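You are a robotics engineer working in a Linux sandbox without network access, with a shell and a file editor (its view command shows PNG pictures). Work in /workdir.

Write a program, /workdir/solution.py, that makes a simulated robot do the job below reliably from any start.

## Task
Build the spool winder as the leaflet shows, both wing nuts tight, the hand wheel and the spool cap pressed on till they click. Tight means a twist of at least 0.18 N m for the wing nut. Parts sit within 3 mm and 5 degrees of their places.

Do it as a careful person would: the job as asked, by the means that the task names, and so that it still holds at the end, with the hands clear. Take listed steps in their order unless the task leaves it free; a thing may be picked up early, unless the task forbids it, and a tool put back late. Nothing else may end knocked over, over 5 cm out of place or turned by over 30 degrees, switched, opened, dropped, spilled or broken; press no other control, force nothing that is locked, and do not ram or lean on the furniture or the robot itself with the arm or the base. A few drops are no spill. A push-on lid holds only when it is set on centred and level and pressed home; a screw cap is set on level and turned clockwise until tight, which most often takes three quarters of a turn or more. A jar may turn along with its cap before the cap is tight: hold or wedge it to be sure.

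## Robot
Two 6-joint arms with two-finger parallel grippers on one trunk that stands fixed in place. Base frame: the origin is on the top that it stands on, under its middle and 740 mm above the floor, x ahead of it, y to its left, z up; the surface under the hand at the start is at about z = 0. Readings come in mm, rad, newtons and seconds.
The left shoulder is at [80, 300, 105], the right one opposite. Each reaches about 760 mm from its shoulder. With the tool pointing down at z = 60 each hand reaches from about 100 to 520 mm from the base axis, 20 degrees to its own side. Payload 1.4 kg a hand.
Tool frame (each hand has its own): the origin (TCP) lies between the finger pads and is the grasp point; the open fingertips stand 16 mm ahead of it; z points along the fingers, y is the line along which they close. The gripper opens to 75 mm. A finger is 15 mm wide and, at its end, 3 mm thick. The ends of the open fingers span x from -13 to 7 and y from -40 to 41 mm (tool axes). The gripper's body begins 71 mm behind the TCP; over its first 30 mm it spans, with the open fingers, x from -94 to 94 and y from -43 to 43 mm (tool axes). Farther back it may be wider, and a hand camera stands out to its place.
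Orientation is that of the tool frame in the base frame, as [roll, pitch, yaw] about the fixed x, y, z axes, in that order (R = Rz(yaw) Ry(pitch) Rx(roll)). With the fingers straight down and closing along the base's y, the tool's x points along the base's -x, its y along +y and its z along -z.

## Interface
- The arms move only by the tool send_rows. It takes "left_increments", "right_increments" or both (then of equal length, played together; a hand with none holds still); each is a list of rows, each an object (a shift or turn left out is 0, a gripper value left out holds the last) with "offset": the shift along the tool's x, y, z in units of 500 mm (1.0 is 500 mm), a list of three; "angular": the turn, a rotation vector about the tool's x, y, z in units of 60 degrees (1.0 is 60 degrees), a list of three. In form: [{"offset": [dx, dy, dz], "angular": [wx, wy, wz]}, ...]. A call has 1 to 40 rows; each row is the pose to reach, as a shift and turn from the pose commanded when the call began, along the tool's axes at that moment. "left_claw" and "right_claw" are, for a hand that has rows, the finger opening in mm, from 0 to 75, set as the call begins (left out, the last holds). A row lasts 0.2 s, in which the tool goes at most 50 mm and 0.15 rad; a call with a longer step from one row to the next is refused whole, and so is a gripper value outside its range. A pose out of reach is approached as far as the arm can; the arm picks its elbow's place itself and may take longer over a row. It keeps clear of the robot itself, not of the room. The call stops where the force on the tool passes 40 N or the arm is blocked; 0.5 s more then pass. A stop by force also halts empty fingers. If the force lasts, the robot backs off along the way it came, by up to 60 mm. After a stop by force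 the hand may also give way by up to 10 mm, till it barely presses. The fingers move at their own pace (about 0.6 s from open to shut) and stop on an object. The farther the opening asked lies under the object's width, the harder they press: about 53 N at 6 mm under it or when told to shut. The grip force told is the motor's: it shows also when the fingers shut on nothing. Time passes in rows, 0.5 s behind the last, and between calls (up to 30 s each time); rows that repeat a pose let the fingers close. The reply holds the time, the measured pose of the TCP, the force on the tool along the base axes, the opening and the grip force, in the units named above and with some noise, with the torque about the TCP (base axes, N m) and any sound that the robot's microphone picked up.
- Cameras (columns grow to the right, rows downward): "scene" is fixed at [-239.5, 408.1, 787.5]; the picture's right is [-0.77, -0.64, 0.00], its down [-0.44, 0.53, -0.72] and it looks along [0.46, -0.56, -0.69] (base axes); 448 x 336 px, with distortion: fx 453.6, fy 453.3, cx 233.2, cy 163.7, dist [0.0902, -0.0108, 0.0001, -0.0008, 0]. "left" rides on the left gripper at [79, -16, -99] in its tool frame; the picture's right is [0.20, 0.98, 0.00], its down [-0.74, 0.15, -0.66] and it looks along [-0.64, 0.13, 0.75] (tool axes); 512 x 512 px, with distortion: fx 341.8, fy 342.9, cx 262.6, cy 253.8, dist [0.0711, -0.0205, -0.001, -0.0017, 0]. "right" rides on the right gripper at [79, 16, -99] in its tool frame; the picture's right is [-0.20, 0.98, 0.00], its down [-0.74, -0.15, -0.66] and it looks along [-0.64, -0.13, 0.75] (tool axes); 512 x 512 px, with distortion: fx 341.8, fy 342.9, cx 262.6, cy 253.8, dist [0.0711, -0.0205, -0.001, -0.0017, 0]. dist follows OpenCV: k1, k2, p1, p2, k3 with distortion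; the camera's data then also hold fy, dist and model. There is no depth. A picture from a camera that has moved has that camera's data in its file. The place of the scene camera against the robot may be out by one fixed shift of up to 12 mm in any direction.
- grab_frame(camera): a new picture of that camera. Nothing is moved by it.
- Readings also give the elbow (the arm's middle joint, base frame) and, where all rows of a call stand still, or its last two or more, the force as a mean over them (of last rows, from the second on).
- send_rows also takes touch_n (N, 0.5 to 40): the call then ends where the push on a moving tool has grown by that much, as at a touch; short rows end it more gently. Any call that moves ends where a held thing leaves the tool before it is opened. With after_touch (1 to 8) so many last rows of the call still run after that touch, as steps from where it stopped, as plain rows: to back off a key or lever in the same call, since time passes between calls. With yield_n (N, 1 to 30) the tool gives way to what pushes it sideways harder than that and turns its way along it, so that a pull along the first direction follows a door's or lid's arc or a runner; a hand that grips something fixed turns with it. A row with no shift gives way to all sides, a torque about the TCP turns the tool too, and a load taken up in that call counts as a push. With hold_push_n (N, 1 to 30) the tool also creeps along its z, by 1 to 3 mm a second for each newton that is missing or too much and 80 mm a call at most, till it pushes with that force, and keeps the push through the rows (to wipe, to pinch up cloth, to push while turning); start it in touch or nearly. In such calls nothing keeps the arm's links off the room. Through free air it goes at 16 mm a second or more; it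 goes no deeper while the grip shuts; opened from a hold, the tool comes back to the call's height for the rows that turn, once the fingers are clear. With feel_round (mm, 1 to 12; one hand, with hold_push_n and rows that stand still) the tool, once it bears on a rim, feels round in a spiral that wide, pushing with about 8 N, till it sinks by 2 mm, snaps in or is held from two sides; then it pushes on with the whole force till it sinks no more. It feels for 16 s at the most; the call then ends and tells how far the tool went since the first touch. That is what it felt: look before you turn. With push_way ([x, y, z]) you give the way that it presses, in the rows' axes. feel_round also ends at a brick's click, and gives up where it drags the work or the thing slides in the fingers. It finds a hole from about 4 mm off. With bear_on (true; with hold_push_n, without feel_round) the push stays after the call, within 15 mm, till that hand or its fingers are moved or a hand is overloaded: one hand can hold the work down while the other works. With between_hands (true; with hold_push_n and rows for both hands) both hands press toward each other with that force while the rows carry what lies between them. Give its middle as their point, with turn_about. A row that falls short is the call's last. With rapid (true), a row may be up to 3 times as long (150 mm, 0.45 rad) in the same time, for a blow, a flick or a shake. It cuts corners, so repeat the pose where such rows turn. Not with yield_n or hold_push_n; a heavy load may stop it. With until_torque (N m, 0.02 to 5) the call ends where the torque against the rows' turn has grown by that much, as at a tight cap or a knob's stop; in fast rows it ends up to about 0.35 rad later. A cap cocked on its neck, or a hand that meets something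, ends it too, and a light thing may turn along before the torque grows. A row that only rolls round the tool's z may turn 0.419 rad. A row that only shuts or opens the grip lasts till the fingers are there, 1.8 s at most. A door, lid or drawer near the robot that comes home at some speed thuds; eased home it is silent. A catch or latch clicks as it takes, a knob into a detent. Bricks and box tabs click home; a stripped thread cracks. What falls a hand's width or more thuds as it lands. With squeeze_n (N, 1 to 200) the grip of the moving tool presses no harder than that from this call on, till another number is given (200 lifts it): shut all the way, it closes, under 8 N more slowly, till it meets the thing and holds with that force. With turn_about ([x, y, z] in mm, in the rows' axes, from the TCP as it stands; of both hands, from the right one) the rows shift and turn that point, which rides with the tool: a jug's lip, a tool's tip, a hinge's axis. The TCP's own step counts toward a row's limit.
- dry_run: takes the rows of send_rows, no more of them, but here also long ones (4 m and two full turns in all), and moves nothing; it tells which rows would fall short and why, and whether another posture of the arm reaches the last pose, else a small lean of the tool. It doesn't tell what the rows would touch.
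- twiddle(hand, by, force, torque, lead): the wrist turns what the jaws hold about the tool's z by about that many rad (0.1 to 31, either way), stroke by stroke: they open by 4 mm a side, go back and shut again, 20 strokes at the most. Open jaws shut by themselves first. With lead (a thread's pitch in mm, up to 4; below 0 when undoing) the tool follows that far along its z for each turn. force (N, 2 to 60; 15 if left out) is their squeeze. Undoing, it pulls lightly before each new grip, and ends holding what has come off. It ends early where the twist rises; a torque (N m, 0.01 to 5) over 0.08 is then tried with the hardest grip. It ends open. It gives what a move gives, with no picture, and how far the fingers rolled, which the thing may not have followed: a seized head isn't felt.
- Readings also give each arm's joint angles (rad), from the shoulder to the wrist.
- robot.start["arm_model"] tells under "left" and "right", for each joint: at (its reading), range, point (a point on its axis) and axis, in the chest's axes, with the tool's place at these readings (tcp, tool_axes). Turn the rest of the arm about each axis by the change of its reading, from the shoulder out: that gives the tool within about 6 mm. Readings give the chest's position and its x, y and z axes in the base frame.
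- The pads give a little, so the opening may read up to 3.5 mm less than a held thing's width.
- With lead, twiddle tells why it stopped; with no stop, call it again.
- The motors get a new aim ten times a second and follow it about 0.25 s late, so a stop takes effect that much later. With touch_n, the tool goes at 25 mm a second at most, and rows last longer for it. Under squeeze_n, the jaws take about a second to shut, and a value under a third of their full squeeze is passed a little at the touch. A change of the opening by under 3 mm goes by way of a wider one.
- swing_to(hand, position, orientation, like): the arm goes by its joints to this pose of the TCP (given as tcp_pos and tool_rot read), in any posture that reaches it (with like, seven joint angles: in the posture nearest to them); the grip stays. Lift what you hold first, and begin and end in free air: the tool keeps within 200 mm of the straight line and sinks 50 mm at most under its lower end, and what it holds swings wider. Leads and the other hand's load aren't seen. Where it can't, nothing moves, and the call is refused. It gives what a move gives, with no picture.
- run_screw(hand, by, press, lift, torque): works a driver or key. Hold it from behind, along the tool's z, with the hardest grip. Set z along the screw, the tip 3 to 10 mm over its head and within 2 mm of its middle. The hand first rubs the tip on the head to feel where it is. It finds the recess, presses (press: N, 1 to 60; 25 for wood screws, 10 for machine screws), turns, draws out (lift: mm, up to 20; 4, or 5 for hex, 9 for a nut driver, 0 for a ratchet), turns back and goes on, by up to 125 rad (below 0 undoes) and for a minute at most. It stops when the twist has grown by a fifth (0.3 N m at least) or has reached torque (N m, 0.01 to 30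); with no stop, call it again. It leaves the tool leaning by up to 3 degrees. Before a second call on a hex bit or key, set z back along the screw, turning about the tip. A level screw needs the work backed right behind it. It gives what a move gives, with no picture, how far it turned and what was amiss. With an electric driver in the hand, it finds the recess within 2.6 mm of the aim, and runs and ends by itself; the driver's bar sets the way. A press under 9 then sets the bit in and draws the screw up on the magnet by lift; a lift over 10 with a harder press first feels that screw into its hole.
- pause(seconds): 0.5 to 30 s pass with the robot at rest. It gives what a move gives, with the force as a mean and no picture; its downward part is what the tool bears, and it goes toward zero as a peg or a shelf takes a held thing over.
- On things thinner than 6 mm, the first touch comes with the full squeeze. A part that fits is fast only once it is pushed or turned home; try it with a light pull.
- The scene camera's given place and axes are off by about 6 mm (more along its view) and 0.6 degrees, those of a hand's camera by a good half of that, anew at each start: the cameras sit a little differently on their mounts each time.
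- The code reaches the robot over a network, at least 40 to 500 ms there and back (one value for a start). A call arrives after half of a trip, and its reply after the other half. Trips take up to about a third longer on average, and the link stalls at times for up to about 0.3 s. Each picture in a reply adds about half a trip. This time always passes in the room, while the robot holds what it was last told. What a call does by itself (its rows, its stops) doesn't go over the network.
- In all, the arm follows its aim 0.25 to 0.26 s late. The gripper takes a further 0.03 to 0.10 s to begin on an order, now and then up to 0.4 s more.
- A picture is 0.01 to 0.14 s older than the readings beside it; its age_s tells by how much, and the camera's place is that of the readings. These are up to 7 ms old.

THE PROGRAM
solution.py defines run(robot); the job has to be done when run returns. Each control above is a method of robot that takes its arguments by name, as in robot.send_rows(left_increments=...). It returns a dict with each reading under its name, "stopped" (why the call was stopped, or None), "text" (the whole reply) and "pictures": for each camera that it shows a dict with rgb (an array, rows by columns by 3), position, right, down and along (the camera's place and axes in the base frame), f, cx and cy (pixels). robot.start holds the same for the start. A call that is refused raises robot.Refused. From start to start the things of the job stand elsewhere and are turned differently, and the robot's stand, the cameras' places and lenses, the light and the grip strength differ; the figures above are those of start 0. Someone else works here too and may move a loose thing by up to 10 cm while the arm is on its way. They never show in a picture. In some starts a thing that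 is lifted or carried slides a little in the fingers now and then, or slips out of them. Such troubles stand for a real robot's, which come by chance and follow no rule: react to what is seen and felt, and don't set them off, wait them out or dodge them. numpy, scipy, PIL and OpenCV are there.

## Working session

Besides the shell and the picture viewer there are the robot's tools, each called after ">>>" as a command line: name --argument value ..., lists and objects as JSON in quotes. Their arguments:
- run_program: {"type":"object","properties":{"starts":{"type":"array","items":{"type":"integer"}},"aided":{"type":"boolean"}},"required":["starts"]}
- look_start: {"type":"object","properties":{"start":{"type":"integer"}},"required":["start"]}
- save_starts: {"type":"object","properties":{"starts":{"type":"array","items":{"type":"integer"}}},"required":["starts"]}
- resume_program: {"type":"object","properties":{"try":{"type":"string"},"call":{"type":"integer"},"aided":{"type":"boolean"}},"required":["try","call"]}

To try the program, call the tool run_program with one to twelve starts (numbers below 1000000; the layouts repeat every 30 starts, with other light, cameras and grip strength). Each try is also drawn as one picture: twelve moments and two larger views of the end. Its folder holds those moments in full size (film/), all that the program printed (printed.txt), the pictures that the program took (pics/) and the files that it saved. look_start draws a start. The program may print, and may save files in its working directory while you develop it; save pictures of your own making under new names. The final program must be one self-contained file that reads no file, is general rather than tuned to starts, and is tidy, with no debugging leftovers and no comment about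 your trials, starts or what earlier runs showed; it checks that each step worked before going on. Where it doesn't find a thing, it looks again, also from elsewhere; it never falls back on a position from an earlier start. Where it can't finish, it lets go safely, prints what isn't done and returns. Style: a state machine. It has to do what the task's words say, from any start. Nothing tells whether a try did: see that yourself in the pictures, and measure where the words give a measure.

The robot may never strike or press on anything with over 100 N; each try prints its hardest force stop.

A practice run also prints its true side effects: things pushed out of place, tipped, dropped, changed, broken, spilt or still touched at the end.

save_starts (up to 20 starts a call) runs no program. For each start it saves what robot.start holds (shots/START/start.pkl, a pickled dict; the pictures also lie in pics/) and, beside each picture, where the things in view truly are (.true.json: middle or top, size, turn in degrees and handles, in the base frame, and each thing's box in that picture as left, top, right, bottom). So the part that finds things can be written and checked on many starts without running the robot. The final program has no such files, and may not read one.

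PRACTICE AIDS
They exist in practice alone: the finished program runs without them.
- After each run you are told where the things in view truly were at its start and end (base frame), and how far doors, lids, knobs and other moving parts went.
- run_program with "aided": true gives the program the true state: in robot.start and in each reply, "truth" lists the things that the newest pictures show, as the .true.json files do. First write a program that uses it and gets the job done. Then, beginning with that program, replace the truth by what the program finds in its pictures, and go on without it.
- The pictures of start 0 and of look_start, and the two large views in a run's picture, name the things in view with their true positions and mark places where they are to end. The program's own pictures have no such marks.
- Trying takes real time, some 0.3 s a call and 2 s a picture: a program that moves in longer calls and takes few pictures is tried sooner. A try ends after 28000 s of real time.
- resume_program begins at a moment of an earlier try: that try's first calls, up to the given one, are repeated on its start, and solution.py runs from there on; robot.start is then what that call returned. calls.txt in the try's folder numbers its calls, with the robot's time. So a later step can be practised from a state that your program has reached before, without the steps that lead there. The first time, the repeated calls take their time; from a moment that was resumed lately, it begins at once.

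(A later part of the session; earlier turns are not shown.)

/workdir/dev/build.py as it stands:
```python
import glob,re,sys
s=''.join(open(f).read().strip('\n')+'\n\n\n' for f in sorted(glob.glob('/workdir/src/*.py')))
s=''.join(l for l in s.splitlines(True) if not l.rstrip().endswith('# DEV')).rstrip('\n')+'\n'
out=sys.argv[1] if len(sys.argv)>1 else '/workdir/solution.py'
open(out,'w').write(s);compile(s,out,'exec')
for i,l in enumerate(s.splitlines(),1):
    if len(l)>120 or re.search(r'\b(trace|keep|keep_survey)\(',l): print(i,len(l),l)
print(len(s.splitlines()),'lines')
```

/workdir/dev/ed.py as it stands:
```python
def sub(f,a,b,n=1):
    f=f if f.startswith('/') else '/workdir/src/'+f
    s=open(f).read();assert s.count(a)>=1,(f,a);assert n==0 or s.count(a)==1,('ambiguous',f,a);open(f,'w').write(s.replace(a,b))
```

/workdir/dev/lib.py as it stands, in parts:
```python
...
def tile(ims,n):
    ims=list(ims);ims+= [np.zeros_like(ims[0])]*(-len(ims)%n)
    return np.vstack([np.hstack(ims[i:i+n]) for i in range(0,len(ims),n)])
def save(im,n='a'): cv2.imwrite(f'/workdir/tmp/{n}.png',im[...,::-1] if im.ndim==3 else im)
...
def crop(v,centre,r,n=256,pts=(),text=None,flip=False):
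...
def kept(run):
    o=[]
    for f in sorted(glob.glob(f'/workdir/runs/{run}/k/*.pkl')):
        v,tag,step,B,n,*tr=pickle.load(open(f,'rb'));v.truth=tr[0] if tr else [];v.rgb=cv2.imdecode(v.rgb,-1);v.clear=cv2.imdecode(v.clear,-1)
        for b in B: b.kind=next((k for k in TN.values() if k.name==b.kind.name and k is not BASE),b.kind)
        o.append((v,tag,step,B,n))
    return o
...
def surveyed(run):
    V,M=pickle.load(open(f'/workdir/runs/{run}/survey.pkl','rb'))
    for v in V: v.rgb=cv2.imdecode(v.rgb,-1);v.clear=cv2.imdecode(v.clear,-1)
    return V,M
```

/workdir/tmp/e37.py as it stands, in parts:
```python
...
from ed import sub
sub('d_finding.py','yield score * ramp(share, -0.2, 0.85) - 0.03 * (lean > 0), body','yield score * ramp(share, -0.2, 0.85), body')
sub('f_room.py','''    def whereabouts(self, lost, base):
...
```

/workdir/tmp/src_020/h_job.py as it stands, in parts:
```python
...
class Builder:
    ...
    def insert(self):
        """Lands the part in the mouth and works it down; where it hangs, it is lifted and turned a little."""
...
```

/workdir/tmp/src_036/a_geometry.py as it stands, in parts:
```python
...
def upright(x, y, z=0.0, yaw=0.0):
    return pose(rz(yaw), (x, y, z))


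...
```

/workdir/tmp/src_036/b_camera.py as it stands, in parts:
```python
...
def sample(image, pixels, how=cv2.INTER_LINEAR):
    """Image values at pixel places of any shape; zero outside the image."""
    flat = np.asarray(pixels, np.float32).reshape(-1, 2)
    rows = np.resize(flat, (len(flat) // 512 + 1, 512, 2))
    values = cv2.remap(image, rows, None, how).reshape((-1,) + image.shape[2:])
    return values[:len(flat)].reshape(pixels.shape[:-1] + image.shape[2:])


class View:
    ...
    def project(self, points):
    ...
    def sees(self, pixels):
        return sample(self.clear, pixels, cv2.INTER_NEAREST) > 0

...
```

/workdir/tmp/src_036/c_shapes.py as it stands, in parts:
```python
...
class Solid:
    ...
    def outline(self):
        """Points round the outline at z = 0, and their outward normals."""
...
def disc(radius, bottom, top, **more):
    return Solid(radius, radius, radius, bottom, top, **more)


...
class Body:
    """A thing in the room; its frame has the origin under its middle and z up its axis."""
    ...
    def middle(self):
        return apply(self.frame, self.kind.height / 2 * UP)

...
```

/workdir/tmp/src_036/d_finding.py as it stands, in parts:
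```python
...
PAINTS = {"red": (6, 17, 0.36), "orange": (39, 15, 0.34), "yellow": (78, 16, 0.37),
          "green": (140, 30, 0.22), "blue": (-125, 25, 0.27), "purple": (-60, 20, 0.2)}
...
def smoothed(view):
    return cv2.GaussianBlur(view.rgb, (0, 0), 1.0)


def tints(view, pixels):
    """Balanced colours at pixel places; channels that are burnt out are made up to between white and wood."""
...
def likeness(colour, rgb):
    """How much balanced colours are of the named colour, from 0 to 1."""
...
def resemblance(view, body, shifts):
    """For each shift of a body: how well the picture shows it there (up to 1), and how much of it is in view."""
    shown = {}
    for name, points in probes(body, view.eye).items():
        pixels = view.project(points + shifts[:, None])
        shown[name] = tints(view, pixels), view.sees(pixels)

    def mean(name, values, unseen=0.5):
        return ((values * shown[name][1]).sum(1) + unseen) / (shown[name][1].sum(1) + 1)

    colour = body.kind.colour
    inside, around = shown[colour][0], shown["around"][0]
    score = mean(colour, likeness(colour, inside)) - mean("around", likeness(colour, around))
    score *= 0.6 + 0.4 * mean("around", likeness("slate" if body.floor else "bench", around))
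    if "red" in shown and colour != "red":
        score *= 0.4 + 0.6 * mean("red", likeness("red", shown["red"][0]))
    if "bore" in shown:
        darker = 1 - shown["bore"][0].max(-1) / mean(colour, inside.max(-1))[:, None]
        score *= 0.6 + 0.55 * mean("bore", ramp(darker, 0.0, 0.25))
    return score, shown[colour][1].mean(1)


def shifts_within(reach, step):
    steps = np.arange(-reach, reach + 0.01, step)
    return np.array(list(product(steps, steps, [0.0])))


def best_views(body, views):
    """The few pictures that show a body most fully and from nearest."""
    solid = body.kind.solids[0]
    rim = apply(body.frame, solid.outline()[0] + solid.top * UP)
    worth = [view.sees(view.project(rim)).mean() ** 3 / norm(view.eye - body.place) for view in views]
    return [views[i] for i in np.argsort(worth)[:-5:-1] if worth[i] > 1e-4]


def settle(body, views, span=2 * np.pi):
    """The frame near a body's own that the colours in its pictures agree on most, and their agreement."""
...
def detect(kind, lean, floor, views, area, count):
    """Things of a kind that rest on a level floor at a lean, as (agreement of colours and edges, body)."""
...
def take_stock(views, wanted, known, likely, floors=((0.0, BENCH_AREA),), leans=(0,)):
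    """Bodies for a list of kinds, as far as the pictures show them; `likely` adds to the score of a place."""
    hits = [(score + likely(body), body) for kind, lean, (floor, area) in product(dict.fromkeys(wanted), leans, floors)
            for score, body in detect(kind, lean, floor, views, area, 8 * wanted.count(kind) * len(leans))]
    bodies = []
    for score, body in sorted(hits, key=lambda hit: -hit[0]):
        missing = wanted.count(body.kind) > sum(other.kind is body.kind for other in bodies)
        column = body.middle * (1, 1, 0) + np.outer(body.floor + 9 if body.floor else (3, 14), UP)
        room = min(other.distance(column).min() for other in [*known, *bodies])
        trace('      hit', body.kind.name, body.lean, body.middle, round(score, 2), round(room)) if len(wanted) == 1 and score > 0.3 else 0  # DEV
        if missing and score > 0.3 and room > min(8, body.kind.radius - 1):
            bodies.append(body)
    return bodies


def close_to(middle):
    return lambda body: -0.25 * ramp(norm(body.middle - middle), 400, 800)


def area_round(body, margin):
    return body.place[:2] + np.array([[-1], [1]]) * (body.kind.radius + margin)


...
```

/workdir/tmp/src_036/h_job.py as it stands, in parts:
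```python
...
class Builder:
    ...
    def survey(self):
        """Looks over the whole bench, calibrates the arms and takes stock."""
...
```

View /workdir/tmp/a.png

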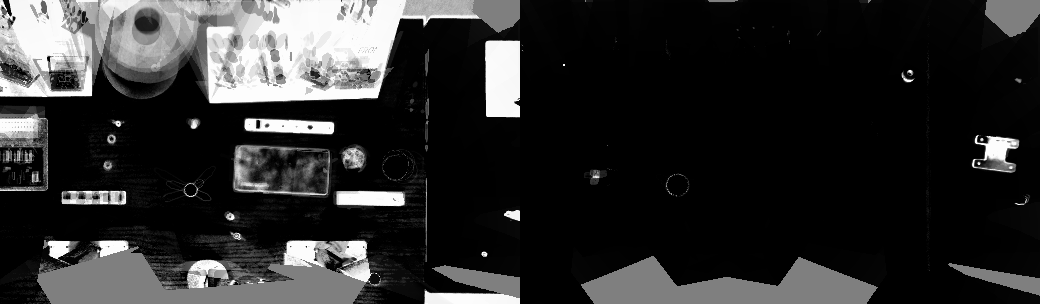

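```bash
cd /workdir; cat > tmp/m2.py <<'EOF'
import sys;sys.path.insert(0,'tmp')
from i1 import *
ims=[]
V,M=surveyed('036_start69');c=np.array((513.5,-454.5,7.5))
ring=c+13*disc(10,0,0).outline()[1]
for v in V:
    if v.sees(v.project(c[None]))[0]:
        ims.append(crop(v,c,45,200));t=tints(v,v.project(ring));r,g,b=np.log(np.median(t,0)+.02)
        print(np.median(sample(smoothed(v),v.project(ring)),0),v.gain*255,'hue %.0f strength %.2f'%(np.arctan2(g-b,r-g)/DEG,np.hypot(g-b,r-g)),likeness('orange',t).mean())
        t=tints(v,v.project(c+30*disc(10,0,0).outline()[1]));r,g,b=np.log(np.median(t,0)+.02);print('    bench hue %.0f strength %.2f'%(np.arctan2(g-b,r-g)/DEG,np.hypot(g-b,r-g)))
save(tile(ims,len(ims)))
EOF
python3 tmp/m2.py; sed -n '/VERIFY wing nut/,/found collar/p' runs/036_start69/out.txt | tail -12 | cut -c1-150; sed -n 1,75p src/b_camera.py
```

```text
[255. 226. 176.] [0.84 0.82 0.85] hue 57 strength 0.26 0.046946544
    bench hue 67 strength 0.15
[255. 255. 254.] [0.84 0.82 0.85] hue 63 strength 0.12 0.0
    bench hue 63 strength 0.12
[254. 254. 252.] [0.84 0.82 0.85] hue 63 strength 0.12 0.0
    bench hue 63 strength 0.12
[254. 253. 252.] [0.84 0.82 0.85] hue 63 strength 0.12 0.0
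    bench hue 63 strength 0.12
 663  1390       slip 0.0 twist 0.27 share 0.73 z 0.2
 665  1392       slip -0.1 twist 0.20 share 0.78 z 0.2
 667  1393       slip -0.1 twist 0.25 share 0.76 z 0.2
 669  1394       slip -0.0 twist 0.28 share 0.79 z 0.1
 671  1396       slip -0.1 twist 0.31 share 0.77 z -0.1
 673  1397       slip -0.1 twist 0.41 share 0.78 z 0.0
 673  1397    tighten to -2243 level 0.00 [ 0.01 -0.01  0.03  0.    0.09  0.21  0.28  0.26  0.24  0.28  0.31  0.27  0.2   0.25  0.28  0.31  0.41]
 677  1403    base [ 0.16 -1.95  0.79] yaw 0.12 z 0.84 0.8
 677  1403    on seat [ 0.02 -0.    0.39] 0.66
 677  1403 VERIFY wing nut 0.39
 824  1655       hit collar 0 [ 513.5  -454.5     3.75] 0.32 83
 824  1655 found collar [ 513.5 -454.5    0. ] lean 0 moved [ 195.59 -325.91    0.  ]
# ---------------------------------------------------------------- cameras

CAMERA_MOUNT = {"left": pose(rot(np.radians([-34.334, -27.963, 74.698])), (79, -16.3, -99)),
                "right": pose(rot(np.radians([-29.511, -36.227, 96.821])), (79, 16.3, -99))}
FULLY_OPEN = 75.0
# Straight stretches of a finger's outline (tool axes, y from its pad) and how many points to use on each.
FINGER_EDGES = [((-8.2, -0.4, 13), (-43.2, 1.8, -25), 16), ((5.4, 4.45, 7), (5.55, 8.5, -15), 10),
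                ((5.65, 13.4, -25), (5.6, 21.8, -45), 8), ((-3, 0, 16), (3, 0, 16), 3),
                ((5.2, 0.5, 16), (5.6, 1.5, 16), 2)]
FINGER_OUTLINE = np.array([(5.5, 0, 16), (5.5, 2.8, 16), (5.5, 4.5, 7), (5.5, 8.5, -14), (5.5, 15.5, -30),
                           (5.5, 22, -45), (5.5, 30, -62), (5.5, 30, -75), (-30, 3, -68), (-62, 3, -45),
                           (-43, 1.8, -25), (-24, 0.5, -4), (-5.5, -0.5, 16)])
PALM_ROW = 405
BENCH_COLOUR = np.array([0.80, 0.74, 0.625], np.float32)


def sample(image, pixels, how=cv2.INTER_LINEAR):
    """Image values at pixel places of any shape; zero outside the image."""
    flat = np.asarray(pixels, np.float32).reshape(-1, 2)
    rows = np.resize(flat, (len(flat) // 512 + 1, 512, 2))
    values = cv2.remap(image, rows, None, how).reshape((-1,) + image.shape[2:])
    return values[:len(flat)].reshape(pixels.shape[:-1] + image.shape[2:])


class View:
    """One picture of a hand camera, with the place it was taken from."""

    def __init__(self, picture, hand, q, opening):
        self.rgb, self.hand, self.q, self.opening = np.asarray(picture["rgb"], np.uint8), hand, q, opening
        self.focal = np.array([picture["f"], picture.get("fy", picture["f"])])
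        self.middle = np.array([picture["cx"], picture["cy"]])
        self.distortion = np.array(picture.get("dist", np.zeros(5)), float)
        self.tool = self.camera = self.clear = self.gain = None

    def locate(self, model):
        """Takes the camera's place and colour balance from the arm model and masks the fingers."""
        self.tool, self.gain = model.tool(self.q), model.gain
        self.camera = self.tool @ model.camera_mount
        fingers = np.zeros(self.rgb.shape[:2], np.uint8)
        for side in (1, -1):
            outline = (FINGER_OUTLINE + (0, self.opening / 2, 0)) * (1, side, 1)
            cv2.fillPoly(fingers, [self.project(apply(self.tool, outline)).round().astype(np.int32)], 1)
        fingers[PALM_ROW:] = fingers[0] = fingers[:, 0] = fingers[:, -1] = 1
        self.clear = 1 - cv2.dilate(fingers, np.ones((7, 7), np.uint8))
        return self

    @property
    def eye(self):
        return self.camera[:3, 3]

    def project(self, points):
        local = (np.asarray(points) - self.eye) @ self.camera[:3, :3]
        depth = np.maximum(local[..., 2], 1e-3)
        x, y = np.clip(local[..., 0] / depth, -1.3, 1.3), np.clip(local[..., 1] / depth, -1.3, 1.3)
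        k1, k2, p1, p2 = self.distortion[:4]
        r2 = x * x + y * y
        scale = 1 + k1 * r2 + k2 * r2 * r2
        bent = np.stack([x * scale + 2 * p1 * x * y + p2 * (r2 + 2 * x * x),
                         y * scale + p1 * (r2 + 2 * y * y) + 2 * p2 * x * y], -1)
        return bent * self.focal + self.middle

    def rays(self, pixels):
        bent = (np.array(pixels, float).reshape(-1, 1, 2) - self.middle) / self.focal
        straight = cv2.undistortPoints(bent, np.eye(3), self.distortion).reshape(-1, 2)
        return np.c_[straight, np.ones(len(straight))] @ self.camera[:3, :3].T

    def on_level(self, pixels, z):
        rays = self.rays(pixels)
        return self.eye + rays * ((z - self.eye[2]) / np.minimum(rays[:, 2:], -1e-3))

    def sees(self, pixels):
        return sample(self.clear, pixels, cv2.INTER_NEAREST) > 0

    def light(self):
        """The balanced picture in linear light, in which blur does not shift edges."""
```

View /workdir/tmp/a.png

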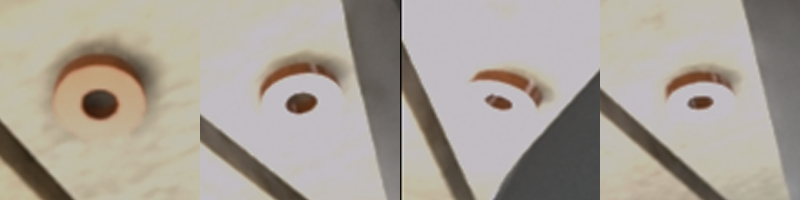

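```bash
cd /workdir; cat > tmp/e38.py <<'EOF'
import sys;sys.path.insert(0,'dev')
from ed import sub
sub('d_finding.py','''        pixels = view.project(points + shifts[:, None])
        shown[name] = tints(view, pixels), view.sees(pixels)
''','''        pixels = view.project(points + shifts[:, None])
        rgb, weight = tints(view, pixels), view.sees(pixels)
        if name in PAINTS:
            glare = sample(smoothed(view), pixels).max(-1) > 250
            weight = weight * np.maximum(likeness(name, rgb), 1 - 0.8 * glare)
        shown[name] = rgb, weight
''')
sub('d_finding.py','''            for score, body in detect(kind, lean, floor, views, area, 8 * wanted.count(kind) * len(leans))]''',
'''            for score, body in detect(kind, lean, floor, views, area, 48 if kind in (NUT, PILLAR, AXLE) else 12)]''')
sub('d_finding.py','''            bodies.append(body)
    return bodies''','''            bodies.append(body)
            body.score = score  # DEV
        elif room > min(8, body.kind.radius - 1):  # DEV
            for b in bodies: b.rival = max(getattr(b, 'rival', 0), score * (b.kind is body.kind))  # DEV
    return bodies''')
EOF
python3 tmp/e38.py; cat > tmp/m3.py <<'EOF'
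import sys;sys.path.insert(0,'tmp')
from i1 import *
R=sorted({f.split('start')[1].split('/')[0]:f.split('/')[1] for f in sorted(glob.glob('runs/*/survey.pkl'))}.values())[::-1]
for run in R[int(sys.argv[1])::2]:
    V,M=surveyed(run);t=time.process_time()
    B=take_stock(V,[BASE,HOLDER],ROBOT_PARTS,close_to((300,-150,0)));base,holder=sorted(B,key=lambda b:b.kind is HOLDER)
    B+=take_stock(V,[s.kind for s in LEAFLET if s.kind is not AXLE],ROBOT_PARTS+B,close_to(base.place))
    print(run,len(B),'%.0fs'%(time.process_time()-t),*['%s %.2f/%.2f'%(b.kind.name.split()[-1],b.score,getattr(b,'rival',0)) for b in B if b.score<0.45 or b.score-getattr(b,'rival',0)<0.2],flush=True)
    smoothed.cache_clear()
EOF
(timeout 570 python3 tmp/m3.py 0 > tmp/o0.txt 2>&1 & timeout 570 python3 tmp/m3.py 1 > tmp/o1.txt 2>&1; wait); cat tmp/o0.txt tmp/o1.txt
```

```text
036_start73 17 36s cap 0.42/0.00
036_start68 17 36s
036_start65 17 39s
036_start62 17 35s
036_start60 17 36s
036_start56 17 42s nut 0.42/0.24
033_start58 17 40s
033_start54 17 40s
033_start51 17 42s
033_start46 17 40s roller 0.45/0.18
033_start37 17 37s
027_start20 17 45s
027_start17 17 41s
027_start13 17 38s wheel 0.44/0.00
036_start69 16 38s nut 0.49/0.36
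036_start66 17 40s
036_start63 17 42s
036_start61 17 30s
036_start59 17 36s
036_start55 17 41s nut 0.47/0.29
033_start57 17 38s
033_start52 17 44s
033_start48 17 40s
033_start44 17 40s
027_start23 17 35s
027_start19 17 42s
027_start15 17 40s
027_start12 17 37s
```

```bash
cd /workdir; cat > tmp/m4.py <<'EOF'
import sys;sys.path.insert(0,'tmp')
from i1 import *
V,M=surveyed('036_start69');b=Body(COLLAR,upright(513.5,-454.5))
K=[k[0] for k in kept('036_start69') if k[1]=='search']
for W in (V,K):
    print(settle(b,W)[1],[(round(s,2),x.place) for s,x in detect(COLLAR,0,0,W,area_round(b,50),3)])
    for v in [v for v in W if v.sees(v.project(b.middle[None]))[0]]: print('  ',v in best_views(b,W),v.eye,resemblance(v,b,np.zeros((1,3))),fit(v,b,(3,3,0,0,0,.05),search=shifts_within(2,.5))[1])
EOF
python3 tmp/m4.py; grep "seen collar" runs/036*/out.txt | cut -c1-100
```

```text
0.3200781445460535 [(np.float64(0.29), array([ 514. , -455.5,    0. ]))]
   True [ 348.81 -352.83  248.07] (array([0.53]), array([0.56])) 0.8320610687022901
   True [ 278.02 -343.64  254.02] (array([0.24]), array([0.55])) 0.696969696969697
   True [ 132.19 -250.64  254.69] (array([0.21]), array([0.66])) 0.5735294117647058
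   True [ 149.35 -320.37  253.87] (array([0.2]), array([0.67])) 0.7333333333333333
0.4666481690609898 [(np.float64(0.46), array([ 514. , -454.5,    0. ]))]
   True [ 135.36 -248.9   255.36] (array([0.37]), array([0.71])) 0.7647058823529411
   True [ 348.08 -355.13  251.16] (array([0.7]), array([0.61])) 0.8702290076335878
   True [ 279.81 -343.37  255.23] (array([0.43]), array([0.6])) 0.9393939393939394
   True [ 152.28 -319.    254.84] (array([0.31]), array([0.69])) 0.8074074074074075
runs/036_start55/out.txt: 780  1722 seen collar [ 1.15 -1.15  0.  ] turn 0.0 0.84
runs/036_start56/out.txt: 635  1135 seen collar [-1.41  1.56 -0.  ] turn 0.0 0.83
runs/036_start56/out.txt: 647  1159 seen collar [ 2.37 -0.17 -0.  ] turn 0.0 0.94
runs/036_start59/out.txt: 606  1162 seen collar [ 0.38 -0.81 -0.  ] turn 0.0 0.95
runs/036_start60/out.txt: 684  1297 seen collar [ 0.11 -1.28 -0.  ] turn 0.0 0.91
runs/036_start61/out.txt: 628  1267 seen collar [-0.26 -0.67  0.  ] turn 0.0 0.96
runs/036_start62/out.txt: 651  1369 seen collar [ 1.53 -0.05  0.  ] turn 0.0 0.89
runs/036_start63/out.txt: 632  1180 seen collar [ 0.88 -0.42  0.  ] turn 0.0 0.78
runs/036_start65/out.txt: 659  1273 seen collar [ 0.85 -0.55  0.  ] turn 0.0 0.94
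runs/036_start66/out.txt: 634  1219 seen collar [ 1.67 -1.71  0.  ] turn 0.0 0.86
runs/036_start68/out.txt: 708  1295 seen collar [0.72 0.94 0.  ] turn 0.0 0.98
runs/036_start69/out.txt: 829  1673 seen collar [ 2.15 -0.73  0.  ] turn 0.0 0.8
runs/036_start73/out.txt: 689  1388 seen collar [1.12 1.58 0.  ] turn 0.0 0.94
```

```bash
cd /workdir; sed -i 's/1 - 0.8 \* glare/1 - 0.9 * glare/' src/d_finding.py; python3 tmp/m4.py | grep -v True; python3 dev/build.py; python3 -m pyflakes solution.py 2>&1 | head; cp solution.py tmp/sol_037.py
```

```text
0.3407455613135346 [(np.float64(0.31), array([ 514. , -455.5,    0. ]))]
0.49073484424858826 [(np.float64(0.49), array([ 514. , -455.5,    0. ]))]
2215 lines
python3.13: No module named pyflakes
```

>>> run_program --starts '[1024,2020,3011,4002,5025,6017,7009,8000,9023,10027,11024,12016]'

```text
start 1024: the program ran to its end; ended at 1692 s after 791 calls; force stops 0; side effects: none; picture: runs/037_start1024/film.png
truly, at the start (base frame, mm): winder base middle [321.0, -219.0, 23.0], turned -90.0 degrees; steel axle middle [258.0, -390.0, 21.0], turned -88.0 degrees; steel axle middle [259.0, -422.0, 21.0], turned -88.0 degrees; steel axle middle [260.0, -454.0, 21.0], turned -88.0 degrees; steel axle middle [261.0, -486.0, 21.0], turned -88.0 degrees; crank gear middle [136.0, -26.0, 18.0], turned -173.0 degrees; small idler gear middle [354.0, -20.0, 8.0], turned -78.0 degrees; large idler gear middle [151.0, -230.0, 8.0], turned 133.0 degrees; spindle gear middle [136.0, -150.0, 33.0], turned 44.0 degrees; winder pillar middle [136.0, 129.0, 8.0], turned 139.0 degrees; winder pillar middle [236.0, -142.0, 8.0], turned -94.0 degrees; winder bridge middle [423.0, -163.0, 4.0], turned -93.0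 degrees; spool collar middle [424.0, -482.0, 4.0], turned -53.0 degrees; guide post middle [232.0, -253.0, 32.0], turned -73.0 degrees; guide roller middle [387.0, -542.0, 7.0], turned -39.0 degrees; wing nut middle [413.0, -10.0, 8.0], turned -84.0 degrees
truly, at the end (base frame, mm): winder base middle [318.0, -219.0, 23.0], turned -92.0 degrees; crank gear middle [338.0, -164.0, 32.0], turned 138.0 degrees; small idler gear middle [337.0, -204.0, 22.0], turned -43.0 degrees; large idler gear middle [335.0, -238.0, 22.0], turned -171.0 degrees; winder pillar middle [339.0, -120.0, 22.0], turned -79.0 degrees; winder bridge middle [336.0, -220.0, 34.0], turned -92.0 degrees; empty sample spool middle [334.0, -273.0, 59.0], turned -135.0 degrees; guide post middle [280.0, -218.0, 36.0], turned -60.0 degrees; guide roller middle [280.0, -218.0, 58.0], turned 4.0 degrees; wing nut middle [340.0, -120.0, 46.0], turned -145.0 degrees; wing nut middle [333.0, -320.0, 46.0], turned 14.0 degrees; hand wheel middle [338.0, -164.0, 61.0], turned -42.0 degrees; spool cap middle [334.0, -272.0, 79.0], turned 39.0 degrees; axle holder middle [258.0, -454.0, 7.0], turned -88.0 degrees; hex spacer middle [140.0, -685.0, 5.0], turned -39.0 degrees; terminal block middle [255.0, 299.0, 17.0], turned -90.0 degrees
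The winder is built.

start 2020: the program ran to its end; ended at 1591 s after 783 calls; force stops 0; side effects: none; picture: runs/037_start2020/film.png
truly, at the start (base frame, mm): winder base middle [345.0, -13.0, 23.0], turned 87.0 degrees; steel axle middle [251.0, -216.0, 21.0], turned -90.0 degrees; steel axle middle [251.0, -280.0, 21.0], turned -90.0 degrees; crank gear middle [196.0, 72.0, 18.0], turned -72.0 degrees; small idler gear middle [212.0, -57.0, 8.0], turned -159.0 degrees; large idler gear middle [188.0, 205.0, 8.0], turned 26.0 degrees; spindle gear middle [330.0, 348.0, 33.0], turned -101.0 degrees; winder pillar middle [272.0, 180.0, 8.0], turned -76.0 degrees; winder pillar middle [344.0, 146.0, 8.0], turned -3.0 degrees; winder bridge middle [453.0, -20.0, 4.0], turned 81.0 degrees; spool collar middle [534.0, -335.0, 4.0], turned 116.0 degrees; empty sample spool middle [435.0, -231.0, 13.0], turned -98.0 degrees; guide post middle [122.0, -77.0, 32.0], turned 98.0 degrees; guide roller middle [381.0, -330.0, 7.0], turned -26.0 degrees; wing nut middle [414.0, 260.0, 8.0], turned -54.0 degrees; wing nut middle [421.0, 185.0, 8.0], turned 38.0 degrees
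truly, at the end (base frame, mm): winder base middle [342.0, -13.0, 23.0], turned 85.0 degrees; steel axle middle [322.0, -27.0, 21.0], turned -61.0 degrees; crank gear middle [319.0, -67.0, 32.0], turned -104.0 degrees; small idler gear middle [322.0, -27.0, 22.0], turned -139.0 degrees; large idler gear middle [325.0, 7.0, 22.0], turned -36.0 degrees; winder bridge middle [324.0, -11.0, 34.0], turned 85.0 degrees; empty sample spool middle [328.0, 40.0, 59.0], turned -58.0 degrees; guide post middle [379.0, -16.0, 36.0], turned 73.0 degrees; guide roller middle [379.0, -16.0, 58.0], turned 14.0 degrees; wing nut middle [315.0, -111.0, 46.0], turned -59.0 degrees; wing nut middle [332.0, 89.0, 46.0], turned -19.0 degrees; hand wheel middle [319.0, -67.0, 61.0], turned 166.0 degrees; spool cap middle [328.0, 40.0, 79.0], turned 92.0 degrees; hex spacer middle [140.0, -485.0, 5.0], turned -39.0 degrees; round spacer middle [115.0, -540.0, 5.0], turned -73.0 degrees; hex spacer middle [135.0, -595.0, 5.0], turned -56.0 degrees
The winder is built.

start 3011: the program ran to its end; ended at 1510 s after 806 calls; force stops 0; side effects: none; picture: runs/037_start3011/film.png
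truly, at the start (base frame, mm): winder base middle [341.0, -237.0, 23.0], turned -95.0 degrees; steel axle middle [255.0, -487.0, 21.0], turned -90.0 degrees; crank gear middle [210.0, -224.0, 18.0], turned 47.0 degrees; small idler gear middle [196.0, 50.0, 8.0], turned -86.0 degrees; large idler gear middle [210.0, -17.0, 8.0], turned -163.0 degrees; spindle gear middle [339.0, 23.0, 33.0], turned -126.0 degrees; winder pillar middle [414.0, 5.0, 8.0], turned 97.0 degrees; winder pillar middle [249.0, -155.0, 8.0], turned -121.0 degrees; winder bridge middle [450.0, -271.0, 4.0], turned -90.0 degrees; spool collar middle [322.0, -514.0, 4.0], turned -77.0 degrees; empty sample spool middle [360.0, -433.0, 13.0], turned -58.0 degrees; guide post middle [62.0, -427.0, 32.0], turned 67.0 degrees; guide roller middle [206.0, -533.0, 7.0], turned -78.0 degrees; wing nut middle [145.0, 105.0, 8.0], turned 178.0 degrees; wing nut middle [320.0, 112.0, 8.0], turned 68.0 degrees; hand wheel middle [189.0, -357.0, 21.0], turned -81.0 degrees
truly, at the end (base frame, mm): winder base middle [341.0, -237.0, 23.0], turned -96.0 degrees; crank gear middle [364.0, -184.0, 32.0], turned 71.0 degrees; small idler gear middle [361.0, -223.0, 22.0], turned -79.0 degrees; large idler gear middle [357.0, -257.0, 22.0], turned -173.0 degrees; winder bridge middle [359.0, -239.0, 34.0], turned -96.0 degrees; empty sample spool middle [354.0, -292.0, 59.0], turned -33.0 degrees; guide post middle [303.0, -234.0, 36.0], turned 96.0 degrees; guide roller middle [303.0, -234.0, 58.0], turned -8.0 degrees; wing nut middle [349.0, -339.0, 46.0], turned -176.0 degrees; wing nut middle [369.0, -140.0, 46.0], turned 49.0 degrees; hand wheel middle [364.0, -184.0, 61.0], turned 72.0 degrees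; spool cap middle [354.0, -291.0, 79.0], turned -17.0 degrees; axle holder middle [253.0, -454.0, 7.0], turned -90.0 degrees; hex spacer middle [140.0, -685.0, 5.0], turned -39.0 degrees; control board middle [363.0, 450.0, 31.0], turned -90.0 degrees; parts holder middle [255.0, 235.0, 7.0], turned -90.0 degrees
start_thread: the wing nut is beside its stud
pick: the hand would meet the robot's own body
pick: the hand would meet the robot's own body
The winder is built.

start 4002: the program ran to its end; ended at 1617 s after 865 calls; force stops 0; side effects: none; picture: runs/037_start4002/film.png
truly, at the start (base frame, mm): winder base middle [334.0, -5.0, 23.0], turned -96.0 degrees; crank gear middle [394.0, 170.0, 18.0], turned 162.0 degrees; large idler gear middle [223.0, 123.0, 8.0], turned -85.0 degrees; spindle gear middle [246.0, 267.0, 33.0], turned 177.0 degrees; winder pillar middle [356.0, 361.0, 8.0], turned 87.0 degrees; winder pillar middle [144.0, 37.0, 8.0], turned 155.0 degrees; winder bridge middle [452.0, -1.0, 4.0], turned -94.0 degrees; spool collar middle [229.0, -97.0, 4.0], turned 84.0 degrees; empty sample spool middle [437.0, -256.0, 13.0], turned -111.0 degrees; guide post middle [159.0, -348.0, 32.0], turned -51.0 degrees; guide roller middle [540.0, -290.0, 7.0], turned -36.0 degrees; wing nut middle [372.0, 284.0, 8.0], turned -165.0 degrees; wing nut middle [189.0, 342.0, 8.0], turned -61.0 degrees; hand wheel middle [330.0, -230.0, 21.0], turned -70.0 degrees; spool cap middle [238.0, -372.0, 7.0], turned -73.0 degrees; fluted nut middle [400.0, 390.0, 6.0], turned -90.0 degrees
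truly, at the end (base frame, mm): winder base middle [331.0, -4.0, 23.0], turned -97.0 degrees; steel axle middle [351.0, 9.0, 21.0], turned -85.0 degrees; steel axle middle [347.0, -25.0, 21.0], turned -65.0 degrees; crank gear middle [356.0, 49.0, 32.0], turned 153.0 degrees; small idler gear middle [351.0, 9.0, 22.0], turned -140.0 degrees; large idler gear middle [346.0, -25.0, 22.0], turned -95.0 degrees; spindle gear middle [342.0, -59.0, 47.0], turned 116.0 degrees; winder pillar middle [336.0, -106.0, 22.0], turned 21.0 degrees; winder pillar middle [362.0, 93.0, 22.0], turned 164.0 degrees; winder bridge middle [349.0, -7.0, 34.0], turned -98.0 degrees; spool collar middle [342.0, -59.0, 42.0], turned 122.0 degrees; empty sample spool middle [342.0, -58.0, 59.0], turned -74.0 degrees; guide post middle [293.0, 0.0, 36.0], turned 167.0 degrees; guide roller middle [293.0, 0.0, 58.0], turned 17.0 degrees; wing nut middle [362.0, 92.0, 46.0], turned 169.0 degrees; wing nut middle [336.0, -106.0, 46.0], turned -54.0 degrees
carry: stopped in row 13 (right hand): the held thing left the tool; the commanded pose is now the measured one
verify: the axle is not on its seat
verify: the axle is not on its seat
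verify: the axle is not on its seat
work_down: the axle does not go down
start_thread: the wing nut is beside its stud
The winder is built.

start 5025: the program ran to its end; ended at 1495 s after 780 calls; force stops 0; side effects: none; picture: runs/037_start5025/film.png
truly, at the start (base frame, mm): winder base middle [344.0, 5.0, 23.0], turned -92.0 degrees; steel axle middle [234.0, -193.0, 21.0], turned -90.0 degrees; steel axle middle [235.0, -225.0, 21.0], turned -90.0 degrees; steel axle middle [235.0, -257.0, 21.0], turned -90.0 degrees; steel axle middle [235.0, -289.0, 21.0], turned -90.0 degrees; crank gear middle [109.0, 152.0, 18.0], turned 148.0 degrees; large idler gear middle [233.0, 46.0, 8.0], turned -60.0 degrees; spindle gear middle [167.0, 38.0, 33.0], turned 107.0 degrees; winder pillar middle [430.0, 284.0, 8.0], turned 129.0 degrees; winder pillar middle [403.0, 209.0, 8.0], turned -58.0 degrees; winder bridge middle [444.0, 11.0, 4.0], turned -91.0 degrees; spool collar middle [145.0, -34.0, 4.0], turned 172.0 degrees; empty sample spool middle [417.0, -257.0, 13.0], turned -118.0 degrees; guide post middle [296.0, -176.0, 32.0], turned 120.0 degrees; guide roller middle [336.0, -237.0, 7.0], turned 129.0 degrees; wing nut middle [383.0, 278.0, 8.0], turned 22.0 degrees
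truly, at the end (base frame, mm): winder base middle [344.0, 6.0, 23.0], turned -93.0 degrees; steel axle middle [363.0, 22.0, 21.0], turned -59.0 degrees; steel axle middle [361.0, -12.0, 21.0], turned -51.0 degrees; crank gear middle [365.0, 61.0, 32.0], turned 179.0 degrees; small idler gear middle [362.0, 22.0, 22.0], turned 159.0 degrees; large idler gear middle [361.0, -12.0, 22.0], turned -58.0 degrees; spindle gear middle [359.0, -47.0, 47.0], turned 76.0 degrees; winder pillar middle [357.0, -95.0, 22.0], turned 80.0 degrees; winder pillar middle [366.0, 105.0, 22.0], turned -107.0 degrees; winder bridge middle [362.0, 5.0, 34.0], turned -93.0 degrees; spool collar middle [360.0, -47.0, 42.0], turned 170.0 degrees; empty sample spool middle [359.0, -46.0, 59.0], turned -76.0 degrees; guide post middle [306.0, 8.0, 36.0], turned 147.0 degrees; guide roller middle [306.0, 8.0, 58.0], turned 171.0 degrees; wing nut middle [357.0, -94.0, 46.0], turned -71.0 degrees; wing nut middle [367.0, 105.0, 46.0], turned -8.0 degrees
approach: the crank gear is not where it was
The winder is built.

start 6017: the program ran to its end; ended at 1422 s after 767 calls; force stops 0; side effects: none; picture: runs/037_start6017/film.png
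truly, at the start (base frame, mm): winder base middle [321.0, -310.0, 23.0], turned -79.0 degrees; steel axle middle [257.0, -514.0, 21.0], turned -92.0 degrees; steel axle middle [256.0, -546.0, 21.0], turned -92.0 degrees; steel axle middle [255.0, -578.0, 21.0], turned -92.0 degrees; crank gear middle [184.0, -260.0, 18.0], turned 46.0 degrees; small idler gear middle [271.0, -124.0, 8.0], turned -161.0 degrees; large idler gear middle [366.0, 30.0, 8.0], turned 77.0 degrees; spindle gear middle [142.0, -118.0, 33.0], turned -73.0 degrees; winder pillar middle [444.0, -192.0, 8.0], turned -28.0 degrees; winder pillar middle [320.0, -94.0, 8.0], turned -98.0 degrees; winder bridge middle [468.0, -371.0, 4.0], turned -85.0 degrees; spool collar middle [360.0, -644.0, 4.0], turned -85.0 degrees; empty sample spool middle [454.0, -540.0, 13.0], turned -92.0 degrees; guide post middle [116.0, -554.0, 32.0], turned -43.0 degrees; guide roller middle [414.0, -635.0, 7.0], turned -6.0 degrees; wing nut middle [422.0, -62.0, 8.0], turned 99.0 degrees
truly, at the end (base frame, mm): winder base middle [321.0, -310.0, 23.0], turned -81.0 degrees; crank gear middle [329.0, -252.0, 32.0], turned 71.0 degrees; large idler gear middle [341.0, -325.0, 22.0], turned -11.0 degrees; spindle gear middle [347.0, -358.0, 47.0], turned -143.0 degrees; winder pillar middle [355.0, -405.0, 22.0], turned -164.0 degrees; winder bridge middle [338.0, -307.0, 34.0], turned -81.0 degrees; empty sample spool middle [346.0, -358.0, 59.0], turned -68.0 degrees; guide post middle [283.0, -316.0, 36.0], turned 11.0 degrees; guide roller middle [283.0, -316.0, 58.0], turned 33.0 degrees; wing nut middle [355.0, -406.0, 46.0], turned 12.0 degrees; wing nut middle [322.0, -208.0, 46.0], turned 32.0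 degrees; hand wheel middle [329.0, -252.0, 61.0], turned 161.0 degrees; spool cap middle [347.0, -358.0, 79.0], turned 53.0 degrees; axle holder middle [255.0, -544.0, 7.0], turned -92.0 degrees; hex spacer middle [140.0, -785.0, 5.0], turned -39.0 degrees; terminal block middle [255.0, 199.0, 17.0], turned -90.0 degrees
approach: the large idler is not where it was
The winder is built.

start 7009: the program ran to its end; ended at 1491 s after 868 calls; force stops 0; side effects: none; picture: runs/037_start7009/film.png
truly, at the start (base frame, mm): winder base middle [186.0, -43.0, 23.0], turned -174.0 degrees; steel axle middle [246.0, -175.0, 21.0], turned -92.0 degrees; steel axle middle [245.0, -207.0, 21.0], turned -92.0 degrees; steel axle middle [244.0, -239.0, 21.0], turned -92.0 degrees; steel axle middle [243.0, -271.0, 21.0], turned -92.0 degrees; large idler gear middle [275.0, 125.0, 8.0], turned -81.0 degrees; spindle gear middle [422.0, 318.0, 33.0], turned -6.0 degrees; winder pillar middle [303.0, 58.0, 8.0], turned 133.0 degrees; winder pillar middle [87.0, 67.0, 8.0], turned -29.0 degrees; winder bridge middle [375.0, -147.0, 4.0], turned -86.0 degrees; spool collar middle [447.0, -136.0, 4.0], turned 82.0 degrees; empty sample spool middle [344.0, -316.0, 13.0], turned -157.0 degrees; guide post middle [517.0, -321.0, 32.0], turned -126.0 degrees; guide roller middle [437.0, -264.0, 7.0], turned 164.0 degrees; wing nut middle [194.0, 77.0, 8.0], turned 98.0 degrees; hand wheel middle [141.0, -182.0, 21.0], turned -151.0 degrees
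truly, at the end (base frame, mm): winder base middle [186.0, -51.0, 23.0], turned -173.0 degrees; steel axle middle [204.0, -67.0, 21.0], turned -35.0 degrees; crank gear middle [244.0, -62.0, 32.0], turned 156.0 degrees; small idler gear middle [204.0, -67.0, 22.0], turned 1.0 degrees; large idler gear middle [170.0, -71.0, 22.0], turned -70.0 degrees; spindle gear middle [137.0, -75.0, 47.0], turned -73.0 degrees; winder pillar middle [288.0, -56.0, 22.0], turned 109.0 degrees; winder pillar middle [89.0, -80.0, 22.0], turned -37.0 degrees; winder bridge middle [188.0, -68.0, 34.0], turned -173.0 degrees; spool collar middle [136.0, -75.0, 42.0], turned 75.0 degrees; empty sample spool middle [137.0, -75.0, 59.0], turned -91.0 degrees; guide post middle [181.0, -13.0, 36.0], turned -58.0 degrees; guide roller middle [182.0, -13.0, 58.0], turned -128.0 degrees; wing nut middle [287.0, -56.0, 46.0], turned 51.0 degrees; wing nut middle [89.0, -81.0, 46.0], turned 112.0 degrees; hand wheel middle [244.0, -62.0, 61.0], turned -115.0 degrees
work_down: the spindle gear does not go down
The winder is built.

start 8000: the program ran to its end; ended at 1600 s after 840 calls; force stops 0; side effects: none; picture: runs/037_start8000/film.png
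truly, at the start (base frame, mm): winder base middle [327.0, -20.0, 23.0], turned -90.0 degrees; crank gear middle [368.0, 191.0, 18.0], turned -70.0 degrees; small idler gear middle [222.0, -11.0, 8.0], turned 45.0 degrees; large idler gear middle [144.0, 85.0, 8.0], turned -31.0 degrees; spindle gear middle [257.0, 178.0, 33.0], turned 84.0 degrees; winder pillar middle [239.0, 80.0, 8.0], turned 123.0 degrees; winder pillar middle [154.0, 314.0, 8.0], turned -27.0 degrees; winder bridge middle [437.0, -30.0, 4.0], turned -81.0 degrees; spool collar middle [571.0, -330.0, 4.0], turned 61.0 degrees; empty sample spool middle [245.0, -286.0, 13.0], turned -45.0 degrees; guide post middle [447.0, -197.0, 32.0], turned 158.0 degrees; guide roller middle [230.0, -116.0, 7.0], turned -27.0 degrees; wing nut middle [158.0, 212.0, 8.0], turned -33.0 degrees; wing nut middle [444.0, 138.0, 8.0], turned -26.0 degrees; hand wheel middle [338.0, -238.0, 21.0], turned -64.0 degrees; spool cap middle [135.0, -350.0, 7.0], turned -7.0 degrees
truly, at the end (base frame, mm): winder base middle [325.0, -19.0, 23.0], turned -91.0 degrees; steel axle middle [344.0, -4.0, 21.0], turned -50.0 degrees; steel axle middle [343.0, -38.0, 21.0], turned -80.0 degrees; crank gear middle [345.0, 36.0, 32.0], turned -102.0 degrees; small idler gear middle [344.0, -4.0, 22.0], turned 42.0 degrees; large idler gear middle [343.0, -38.0, 22.0], turned -50.0 degrees; spindle gear middle [342.0, -72.0, 47.0], turned 70.0 degrees; winder pillar middle [345.0, 80.0, 22.0], turned 107.0 degrees; winder bridge middle [343.0, -20.0, 34.0], turned -91.0 degrees; spool collar middle [342.0, -72.0, 42.0], turned 134.0 degrees; empty sample spool middle [342.0, -72.0, 59.0], turned 14.0 degrees; guide post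 middle [287.0, -19.0, 36.0], turned -174.0 degrees; guide roller middle [287.0, -19.0, 58.0], turned -29.0 degrees; wing nut middle [341.0, -120.0, 46.0], turned -132.0 degrees; wing nut middle [345.0, 80.0, 46.0], turned -20.0 degrees; hand wheel middle [345.0, 36.0, 61.0], turned -12.0 degrees
approach: the small idler is not where it was
The winder is built.

start 9023: the program ran to its end; ended at 2542 s after 1105 calls; force stops 0; side effects: none; picture: runs/037_start9023/film.png
truly, at the start (base frame, mm): winder base middle [318.0, -222.0, 23.0], turned -96.0 degrees; steel axle middle [260.0, -391.0, 21.0], turned -76.0 degrees; steel axle middle [283.0, -484.0, 21.0], turned -76.0 degrees; crank gear middle [367.0, 8.0, 18.0], turned -23.0 degrees; small idler gear middle [264.0, 112.0, 8.0], turned 26.0 degrees; large idler gear middle [368.0, 93.0, 8.0], turned 33.0 degrees; spindle gear middle [297.0, -28.0, 33.0], turned -96.0 degrees; winder pillar middle [138.0, -5.0, 8.0], turned -91.0 degrees; winder pillar middle [113.0, -52.0, 8.0], turned 64.0 degrees; winder bridge middle [441.0, -239.0, 4.0], turned -103.0 degrees; spool collar middle [177.0, -462.0, 4.0], turned 35.0 degrees; empty sample spool middle [168.0, -374.0, 13.0], turned 54.0 degrees; guide post middle [151.0, -273.0, 32.0], turned -177.0 degrees; guide roller middle [357.0, -414.0, 7.0], turned 176.0 degrees; wing nut middle [431.0, 117.0, 8.0], turned -119.0 degrees; wing nut middle [454.0, -58.0, 8.0], turned 157.0 degrees
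truly, at the end (base frame, mm): winder base middle [316.0, -225.0, 23.0], turned -96.0 degrees; crank gear middle [339.0, -171.0, 32.0], turned -43.0 degrees; large idler gear middle [332.0, -245.0, 22.0], turned 28.0 degrees; winder pillar middle [344.0, -127.0, 22.0], turned -112.0 degrees; winder bridge middle [334.0, -227.0, 34.0], turned -96.0 degrees; empty sample spool middle [329.0, -279.0, 59.0], turned 124.0 degrees; guide post middle [279.0, -222.0, 36.0], turned -70.0 degrees; guide roller middle [278.0, -222.0, 58.0], turned -144.0 degrees; wing nut middle [325.0, -326.0, 46.0], turned 13.0 degrees; wing nut middle [344.0, -127.0, 46.0], turned -136.0 degrees; hand wheel middle [339.0, -171.0, 61.0], turned -43.0 degrees; spool cap middle [329.0, -279.0, 79.0], turned 128.0 degrees; axle holder middle [275.0, -452.0, 7.0], turned -76.0 degrees; hex spacer middle [140.0, -685.0, 5.0], turned -39.0 degrees; parts holder middle [255.0, 235.0, 7.0], turned -90.0 degrees; flat fuse middle [255.0, 195.0, 16.0], turned -90.0 degrees
approach: the crank gear is not where it was
pick: the fingers missed the wing nut
approach: the wing nut is not where it was
approach: the wing nut is not where it was
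search: the wing nut is nowhere to be seen
work_down: the guide post does not go down
work_down: the guide post does not go down
work_down: the guide post does not go down
work_down: the guide post does not go down
The winder is built.

start 10027: the program ran to its end; ended at 1649 s after 1083 calls; force stops 0; side effects: none; picture: runs/037_start10027/film.png
truly, at the start (base frame, mm): winder base middle [174.0, -122.0, 23.0], turned -170.0 degrees; steel axle middle [354.0, -246.0, 21.0], turned -95.0 degrees; steel axle middle [351.0, -278.0, 21.0], turned -95.0 degrees; steel axle middle [348.0, -309.0, 21.0], turned -95.0 degrees; steel axle middle [345.0, -341.0, 21.0], turned -95.0 degrees; crank gear middle [100.0, 17.0, 18.0], turned -17.0 degrees; small idler gear middle [172.0, 155.0, 8.0], turned 122.0 degrees; large idler gear middle [209.0, 3.0, 8.0], turned -121.0 degrees; spindle gear middle [255.0, 126.0, 33.0], turned -30.0 degrees; winder pillar middle [422.0, -132.0, 8.0], turned -32.0 degrees; winder bridge middle [360.0, -65.0, 4.0], turned 91.0 degrees; spool collar middle [516.0, -442.0, 4.0], turned -87.0 degrees; empty sample spool middle [429.0, -429.0, 13.0], turned 173.0 degrees; guide post middle [212.0, -281.0, 32.0], turned 47.0 degrees; guide roller middle [293.0, -282.0, 7.0], turned -172.0 degrees; wing nut middle [371.0, 190.0, 8.0], turned 34.0 degrees
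truly, at the end (base frame, mm): winder base middle [174.0, -119.0, 23.0], turned -169.0 degrees; steel axle middle [193.0, -134.0, 21.0], turned -55.0 degrees; crank gear middle [233.0, -126.0, 32.0], turned -67.0 degrees; small idler gear middle [193.0, -134.0, 22.0], turned 87.0 degrees; large idler gear middle [160.0, -140.0, 22.0], turned -140.0 degrees; spindle gear middle [126.0, -147.0, 47.0], turned -45.0 degrees; winder bridge middle [178.0, -136.0, 34.0], turned -170.0 degrees; empty sample spool middle [126.0, -146.0, 59.0], turned -117.0 degrees; guide post middle [167.0, -82.0, 36.0], turned 133.0 degrees; guide roller middle [167.0, -82.0, 58.0], turned -117.0 degrees; wing nut middle [276.0, -118.0, 46.0], turned -57.0 degrees; wing nut middle [79.0, -155.0, 46.0], turned 135.0 degrees; hand wheel middle [233.0, -126.0, 61.0], turned 112.0 degrees; spool cap middle [126.0, -147.0, 79.0], turned -140.0 degrees; hex spacer middle [140.0, -585.0, 5.0], turned -39.0 degrees; terminal block middle [255.0, 327.0, 17.0], turned -90.0 degrees
work_down: the axle does not go down
work_down: the spindle gear does not go down
start_thread: the wing nut is beside its stud
tighten: the hand would meet the robot's own body
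tighten: the hand would meet the robot's own body
The winder is built.

start 11024: the program ran to its end; ended at 1537 s after 734 calls; force stops 0; side effects: none; picture: runs/037_start11024/film.png
truly, at the start (base frame, mm): winder base middle [327.0, -320.0, 23.0], turned -90.0 degrees; crank gear middle [349.0, -123.0, 18.0], turned -84.0 degrees; small idler gear middle [424.0, -157.0, 8.0], turned -48.0 degrees; large idler gear middle [161.0, -216.0, 8.0], turned 12.0 degrees; spindle gear middle [174.0, 47.0, 33.0], turned 83.0 degrees; winder pillar middle [341.0, 46.0, 8.0], turned 34.0 degrees; winder pillar middle [416.0, -61.0, 8.0], turned -98.0 degrees; winder bridge middle [457.0, -322.0, 4.0], turned -98.0 degrees; spool collar middle [440.0, -498.0, 4.0], turned -40.0 degrees; empty sample spool middle [201.0, -338.0, 13.0], turned 81.0 degrees; guide post middle [93.0, -456.0, 32.0], turned 5.0 degrees; guide roller middle [139.0, -426.0, 7.0], turned -53.0 degrees; hand wheel middle [333.0, -592.0, 21.0], turned -78.0 degrees; spool cap middle [455.0, -555.0, 7.0], turned 77.0 degrees; control board middle [363.0, 350.0, 31.0], turned -90.0 degrees; fan bracket middle [395.0, 185.0, 7.0], turned -2.0 degrees
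truly, at the end (base frame, mm): winder base middle [324.0, -320.0, 23.0], turned -90.0 degrees; crank gear middle [342.0, -265.0, 32.0], turned -116.0 degrees; large idler gear middle [342.0, -338.0, 22.0], turned -49.0 degrees; winder bridge middle [342.0, -321.0, 34.0], turned -90.0 degrees; empty sample spool middle [341.0, -373.0, 59.0], turned 111.0 degrees; guide roller middle [286.0, -320.0, 58.0], turned -54.0 degrees; hand wheel middle [342.0, -265.0, 61.0], turned -117.0 degrees; spool cap middle [342.0, -373.0, 79.0], turned 91.0 degrees; axis driver middle [260.0, 500.0, 11.0], turned -82.0 degrees; extruder driver middle [255.0, 555.0, 11.0], turned 82.0 degrees; axle holder middle [247.0, -580.0, 7.0], turned -80.0 degrees; axis driver middle [265.0, 610.0, 11.0], turned -104.0 degrees; extruder driver middle [325.0, 500.0, 11.0], turned -70.0 degrees; axis driver middle [320.0, 555.0, 11.0], turned -90.0 degrees; radio module middle [330.0, 615.0, 7.0], turned -100.0 degrees; board fan middle [410.0, 510.0, 5.0], turned -80.0 degrees
The winder is built.

start 12016: the program ran to its end; ended at 1584 s after 813 calls; force stops 0; side effects: none; picture: runs/037_start12016/film.png
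truly, at the start (base frame, mm): winder base middle [333.0, -228.0, 23.0], turned -96.0 degrees; steel axle middle [285.0, -479.0, 21.0], turned -85.0 degrees; crank gear middle [301.0, -40.0, 18.0], turned -60.0 degrees; small idler gear middle [196.0, -52.0, 8.0], turned 172.0 degrees; large idler gear middle [188.0, -229.0, 8.0], turned 139.0 degrees; spindle gear middle [281.0, 105.0, 33.0], turned 114.0 degrees; winder pillar middle [447.0, -363.0, 8.0], turned 179.0 degrees; winder pillar middle [174.0, -131.0, 8.0], turned 103.0 degrees; winder bridge middle [433.0, -217.0, 4.0], turned -90.0 degrees; spool collar middle [80.0, -486.0, 4.0], turned -1.0 degrees; empty sample spool middle [426.0, -529.0, 13.0], turned 107.0 degrees; guide post middle [230.0, -330.0, 32.0], turned -104.0 degrees; guide roller middle [547.0, -488.0, 7.0], turned -101.0 degrees; wing nut middle [126.0, 50.0, 8.0], turned -142.0 degrees; wing nut middle [421.0, 19.0, 8.0], turned -9.0 degrees; hand wheel middle [429.0, -432.0, 21.0], turned -117.0 degrees
truly, at the end (base frame, mm): winder base middle [329.0, -228.0, 23.0], turned -96.0 degrees; crank gear middle [353.0, -174.0, 32.0], turned -82.0 degrees; small idler gear middle [349.0, -214.0, 22.0], turned 174.0 degrees; large idler gear middle [345.0, -248.0, 22.0], turned -168.0 degrees; winder bridge middle [347.0, -230.0, 34.0], turned -96.0 degrees; empty sample spool middle [341.0, -282.0, 59.0], turned 146.0 degrees; guide post middle [291.0, -224.0, 36.0], turned -51.0 degrees; guide roller middle [291.0, -224.0, 58.0], turned -62.0 degrees; wing nut middle [336.0, -329.0, 46.0], turned 144.0 degrees; wing nut middle [358.0, -130.0, 46.0], turned 29.0 degrees; hand wheel middle [353.0, -174.0, 61.0], turned -82.0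 degrees; spool cap middle [341.0, -282.0, 79.0], turned -55.0 degrees; axle holder middle [281.0, -446.0, 7.0], turned -85.0 degrees; hex spacer middle [140.0, -685.0, 5.0], turned -39.0 degrees; terminal block middle [255.0, 227.0, 17.0], turned -90.0 degrees; parts holder middle [255.0, 235.0, 7.0], turned -90.0 degrees
The winder is built.
```

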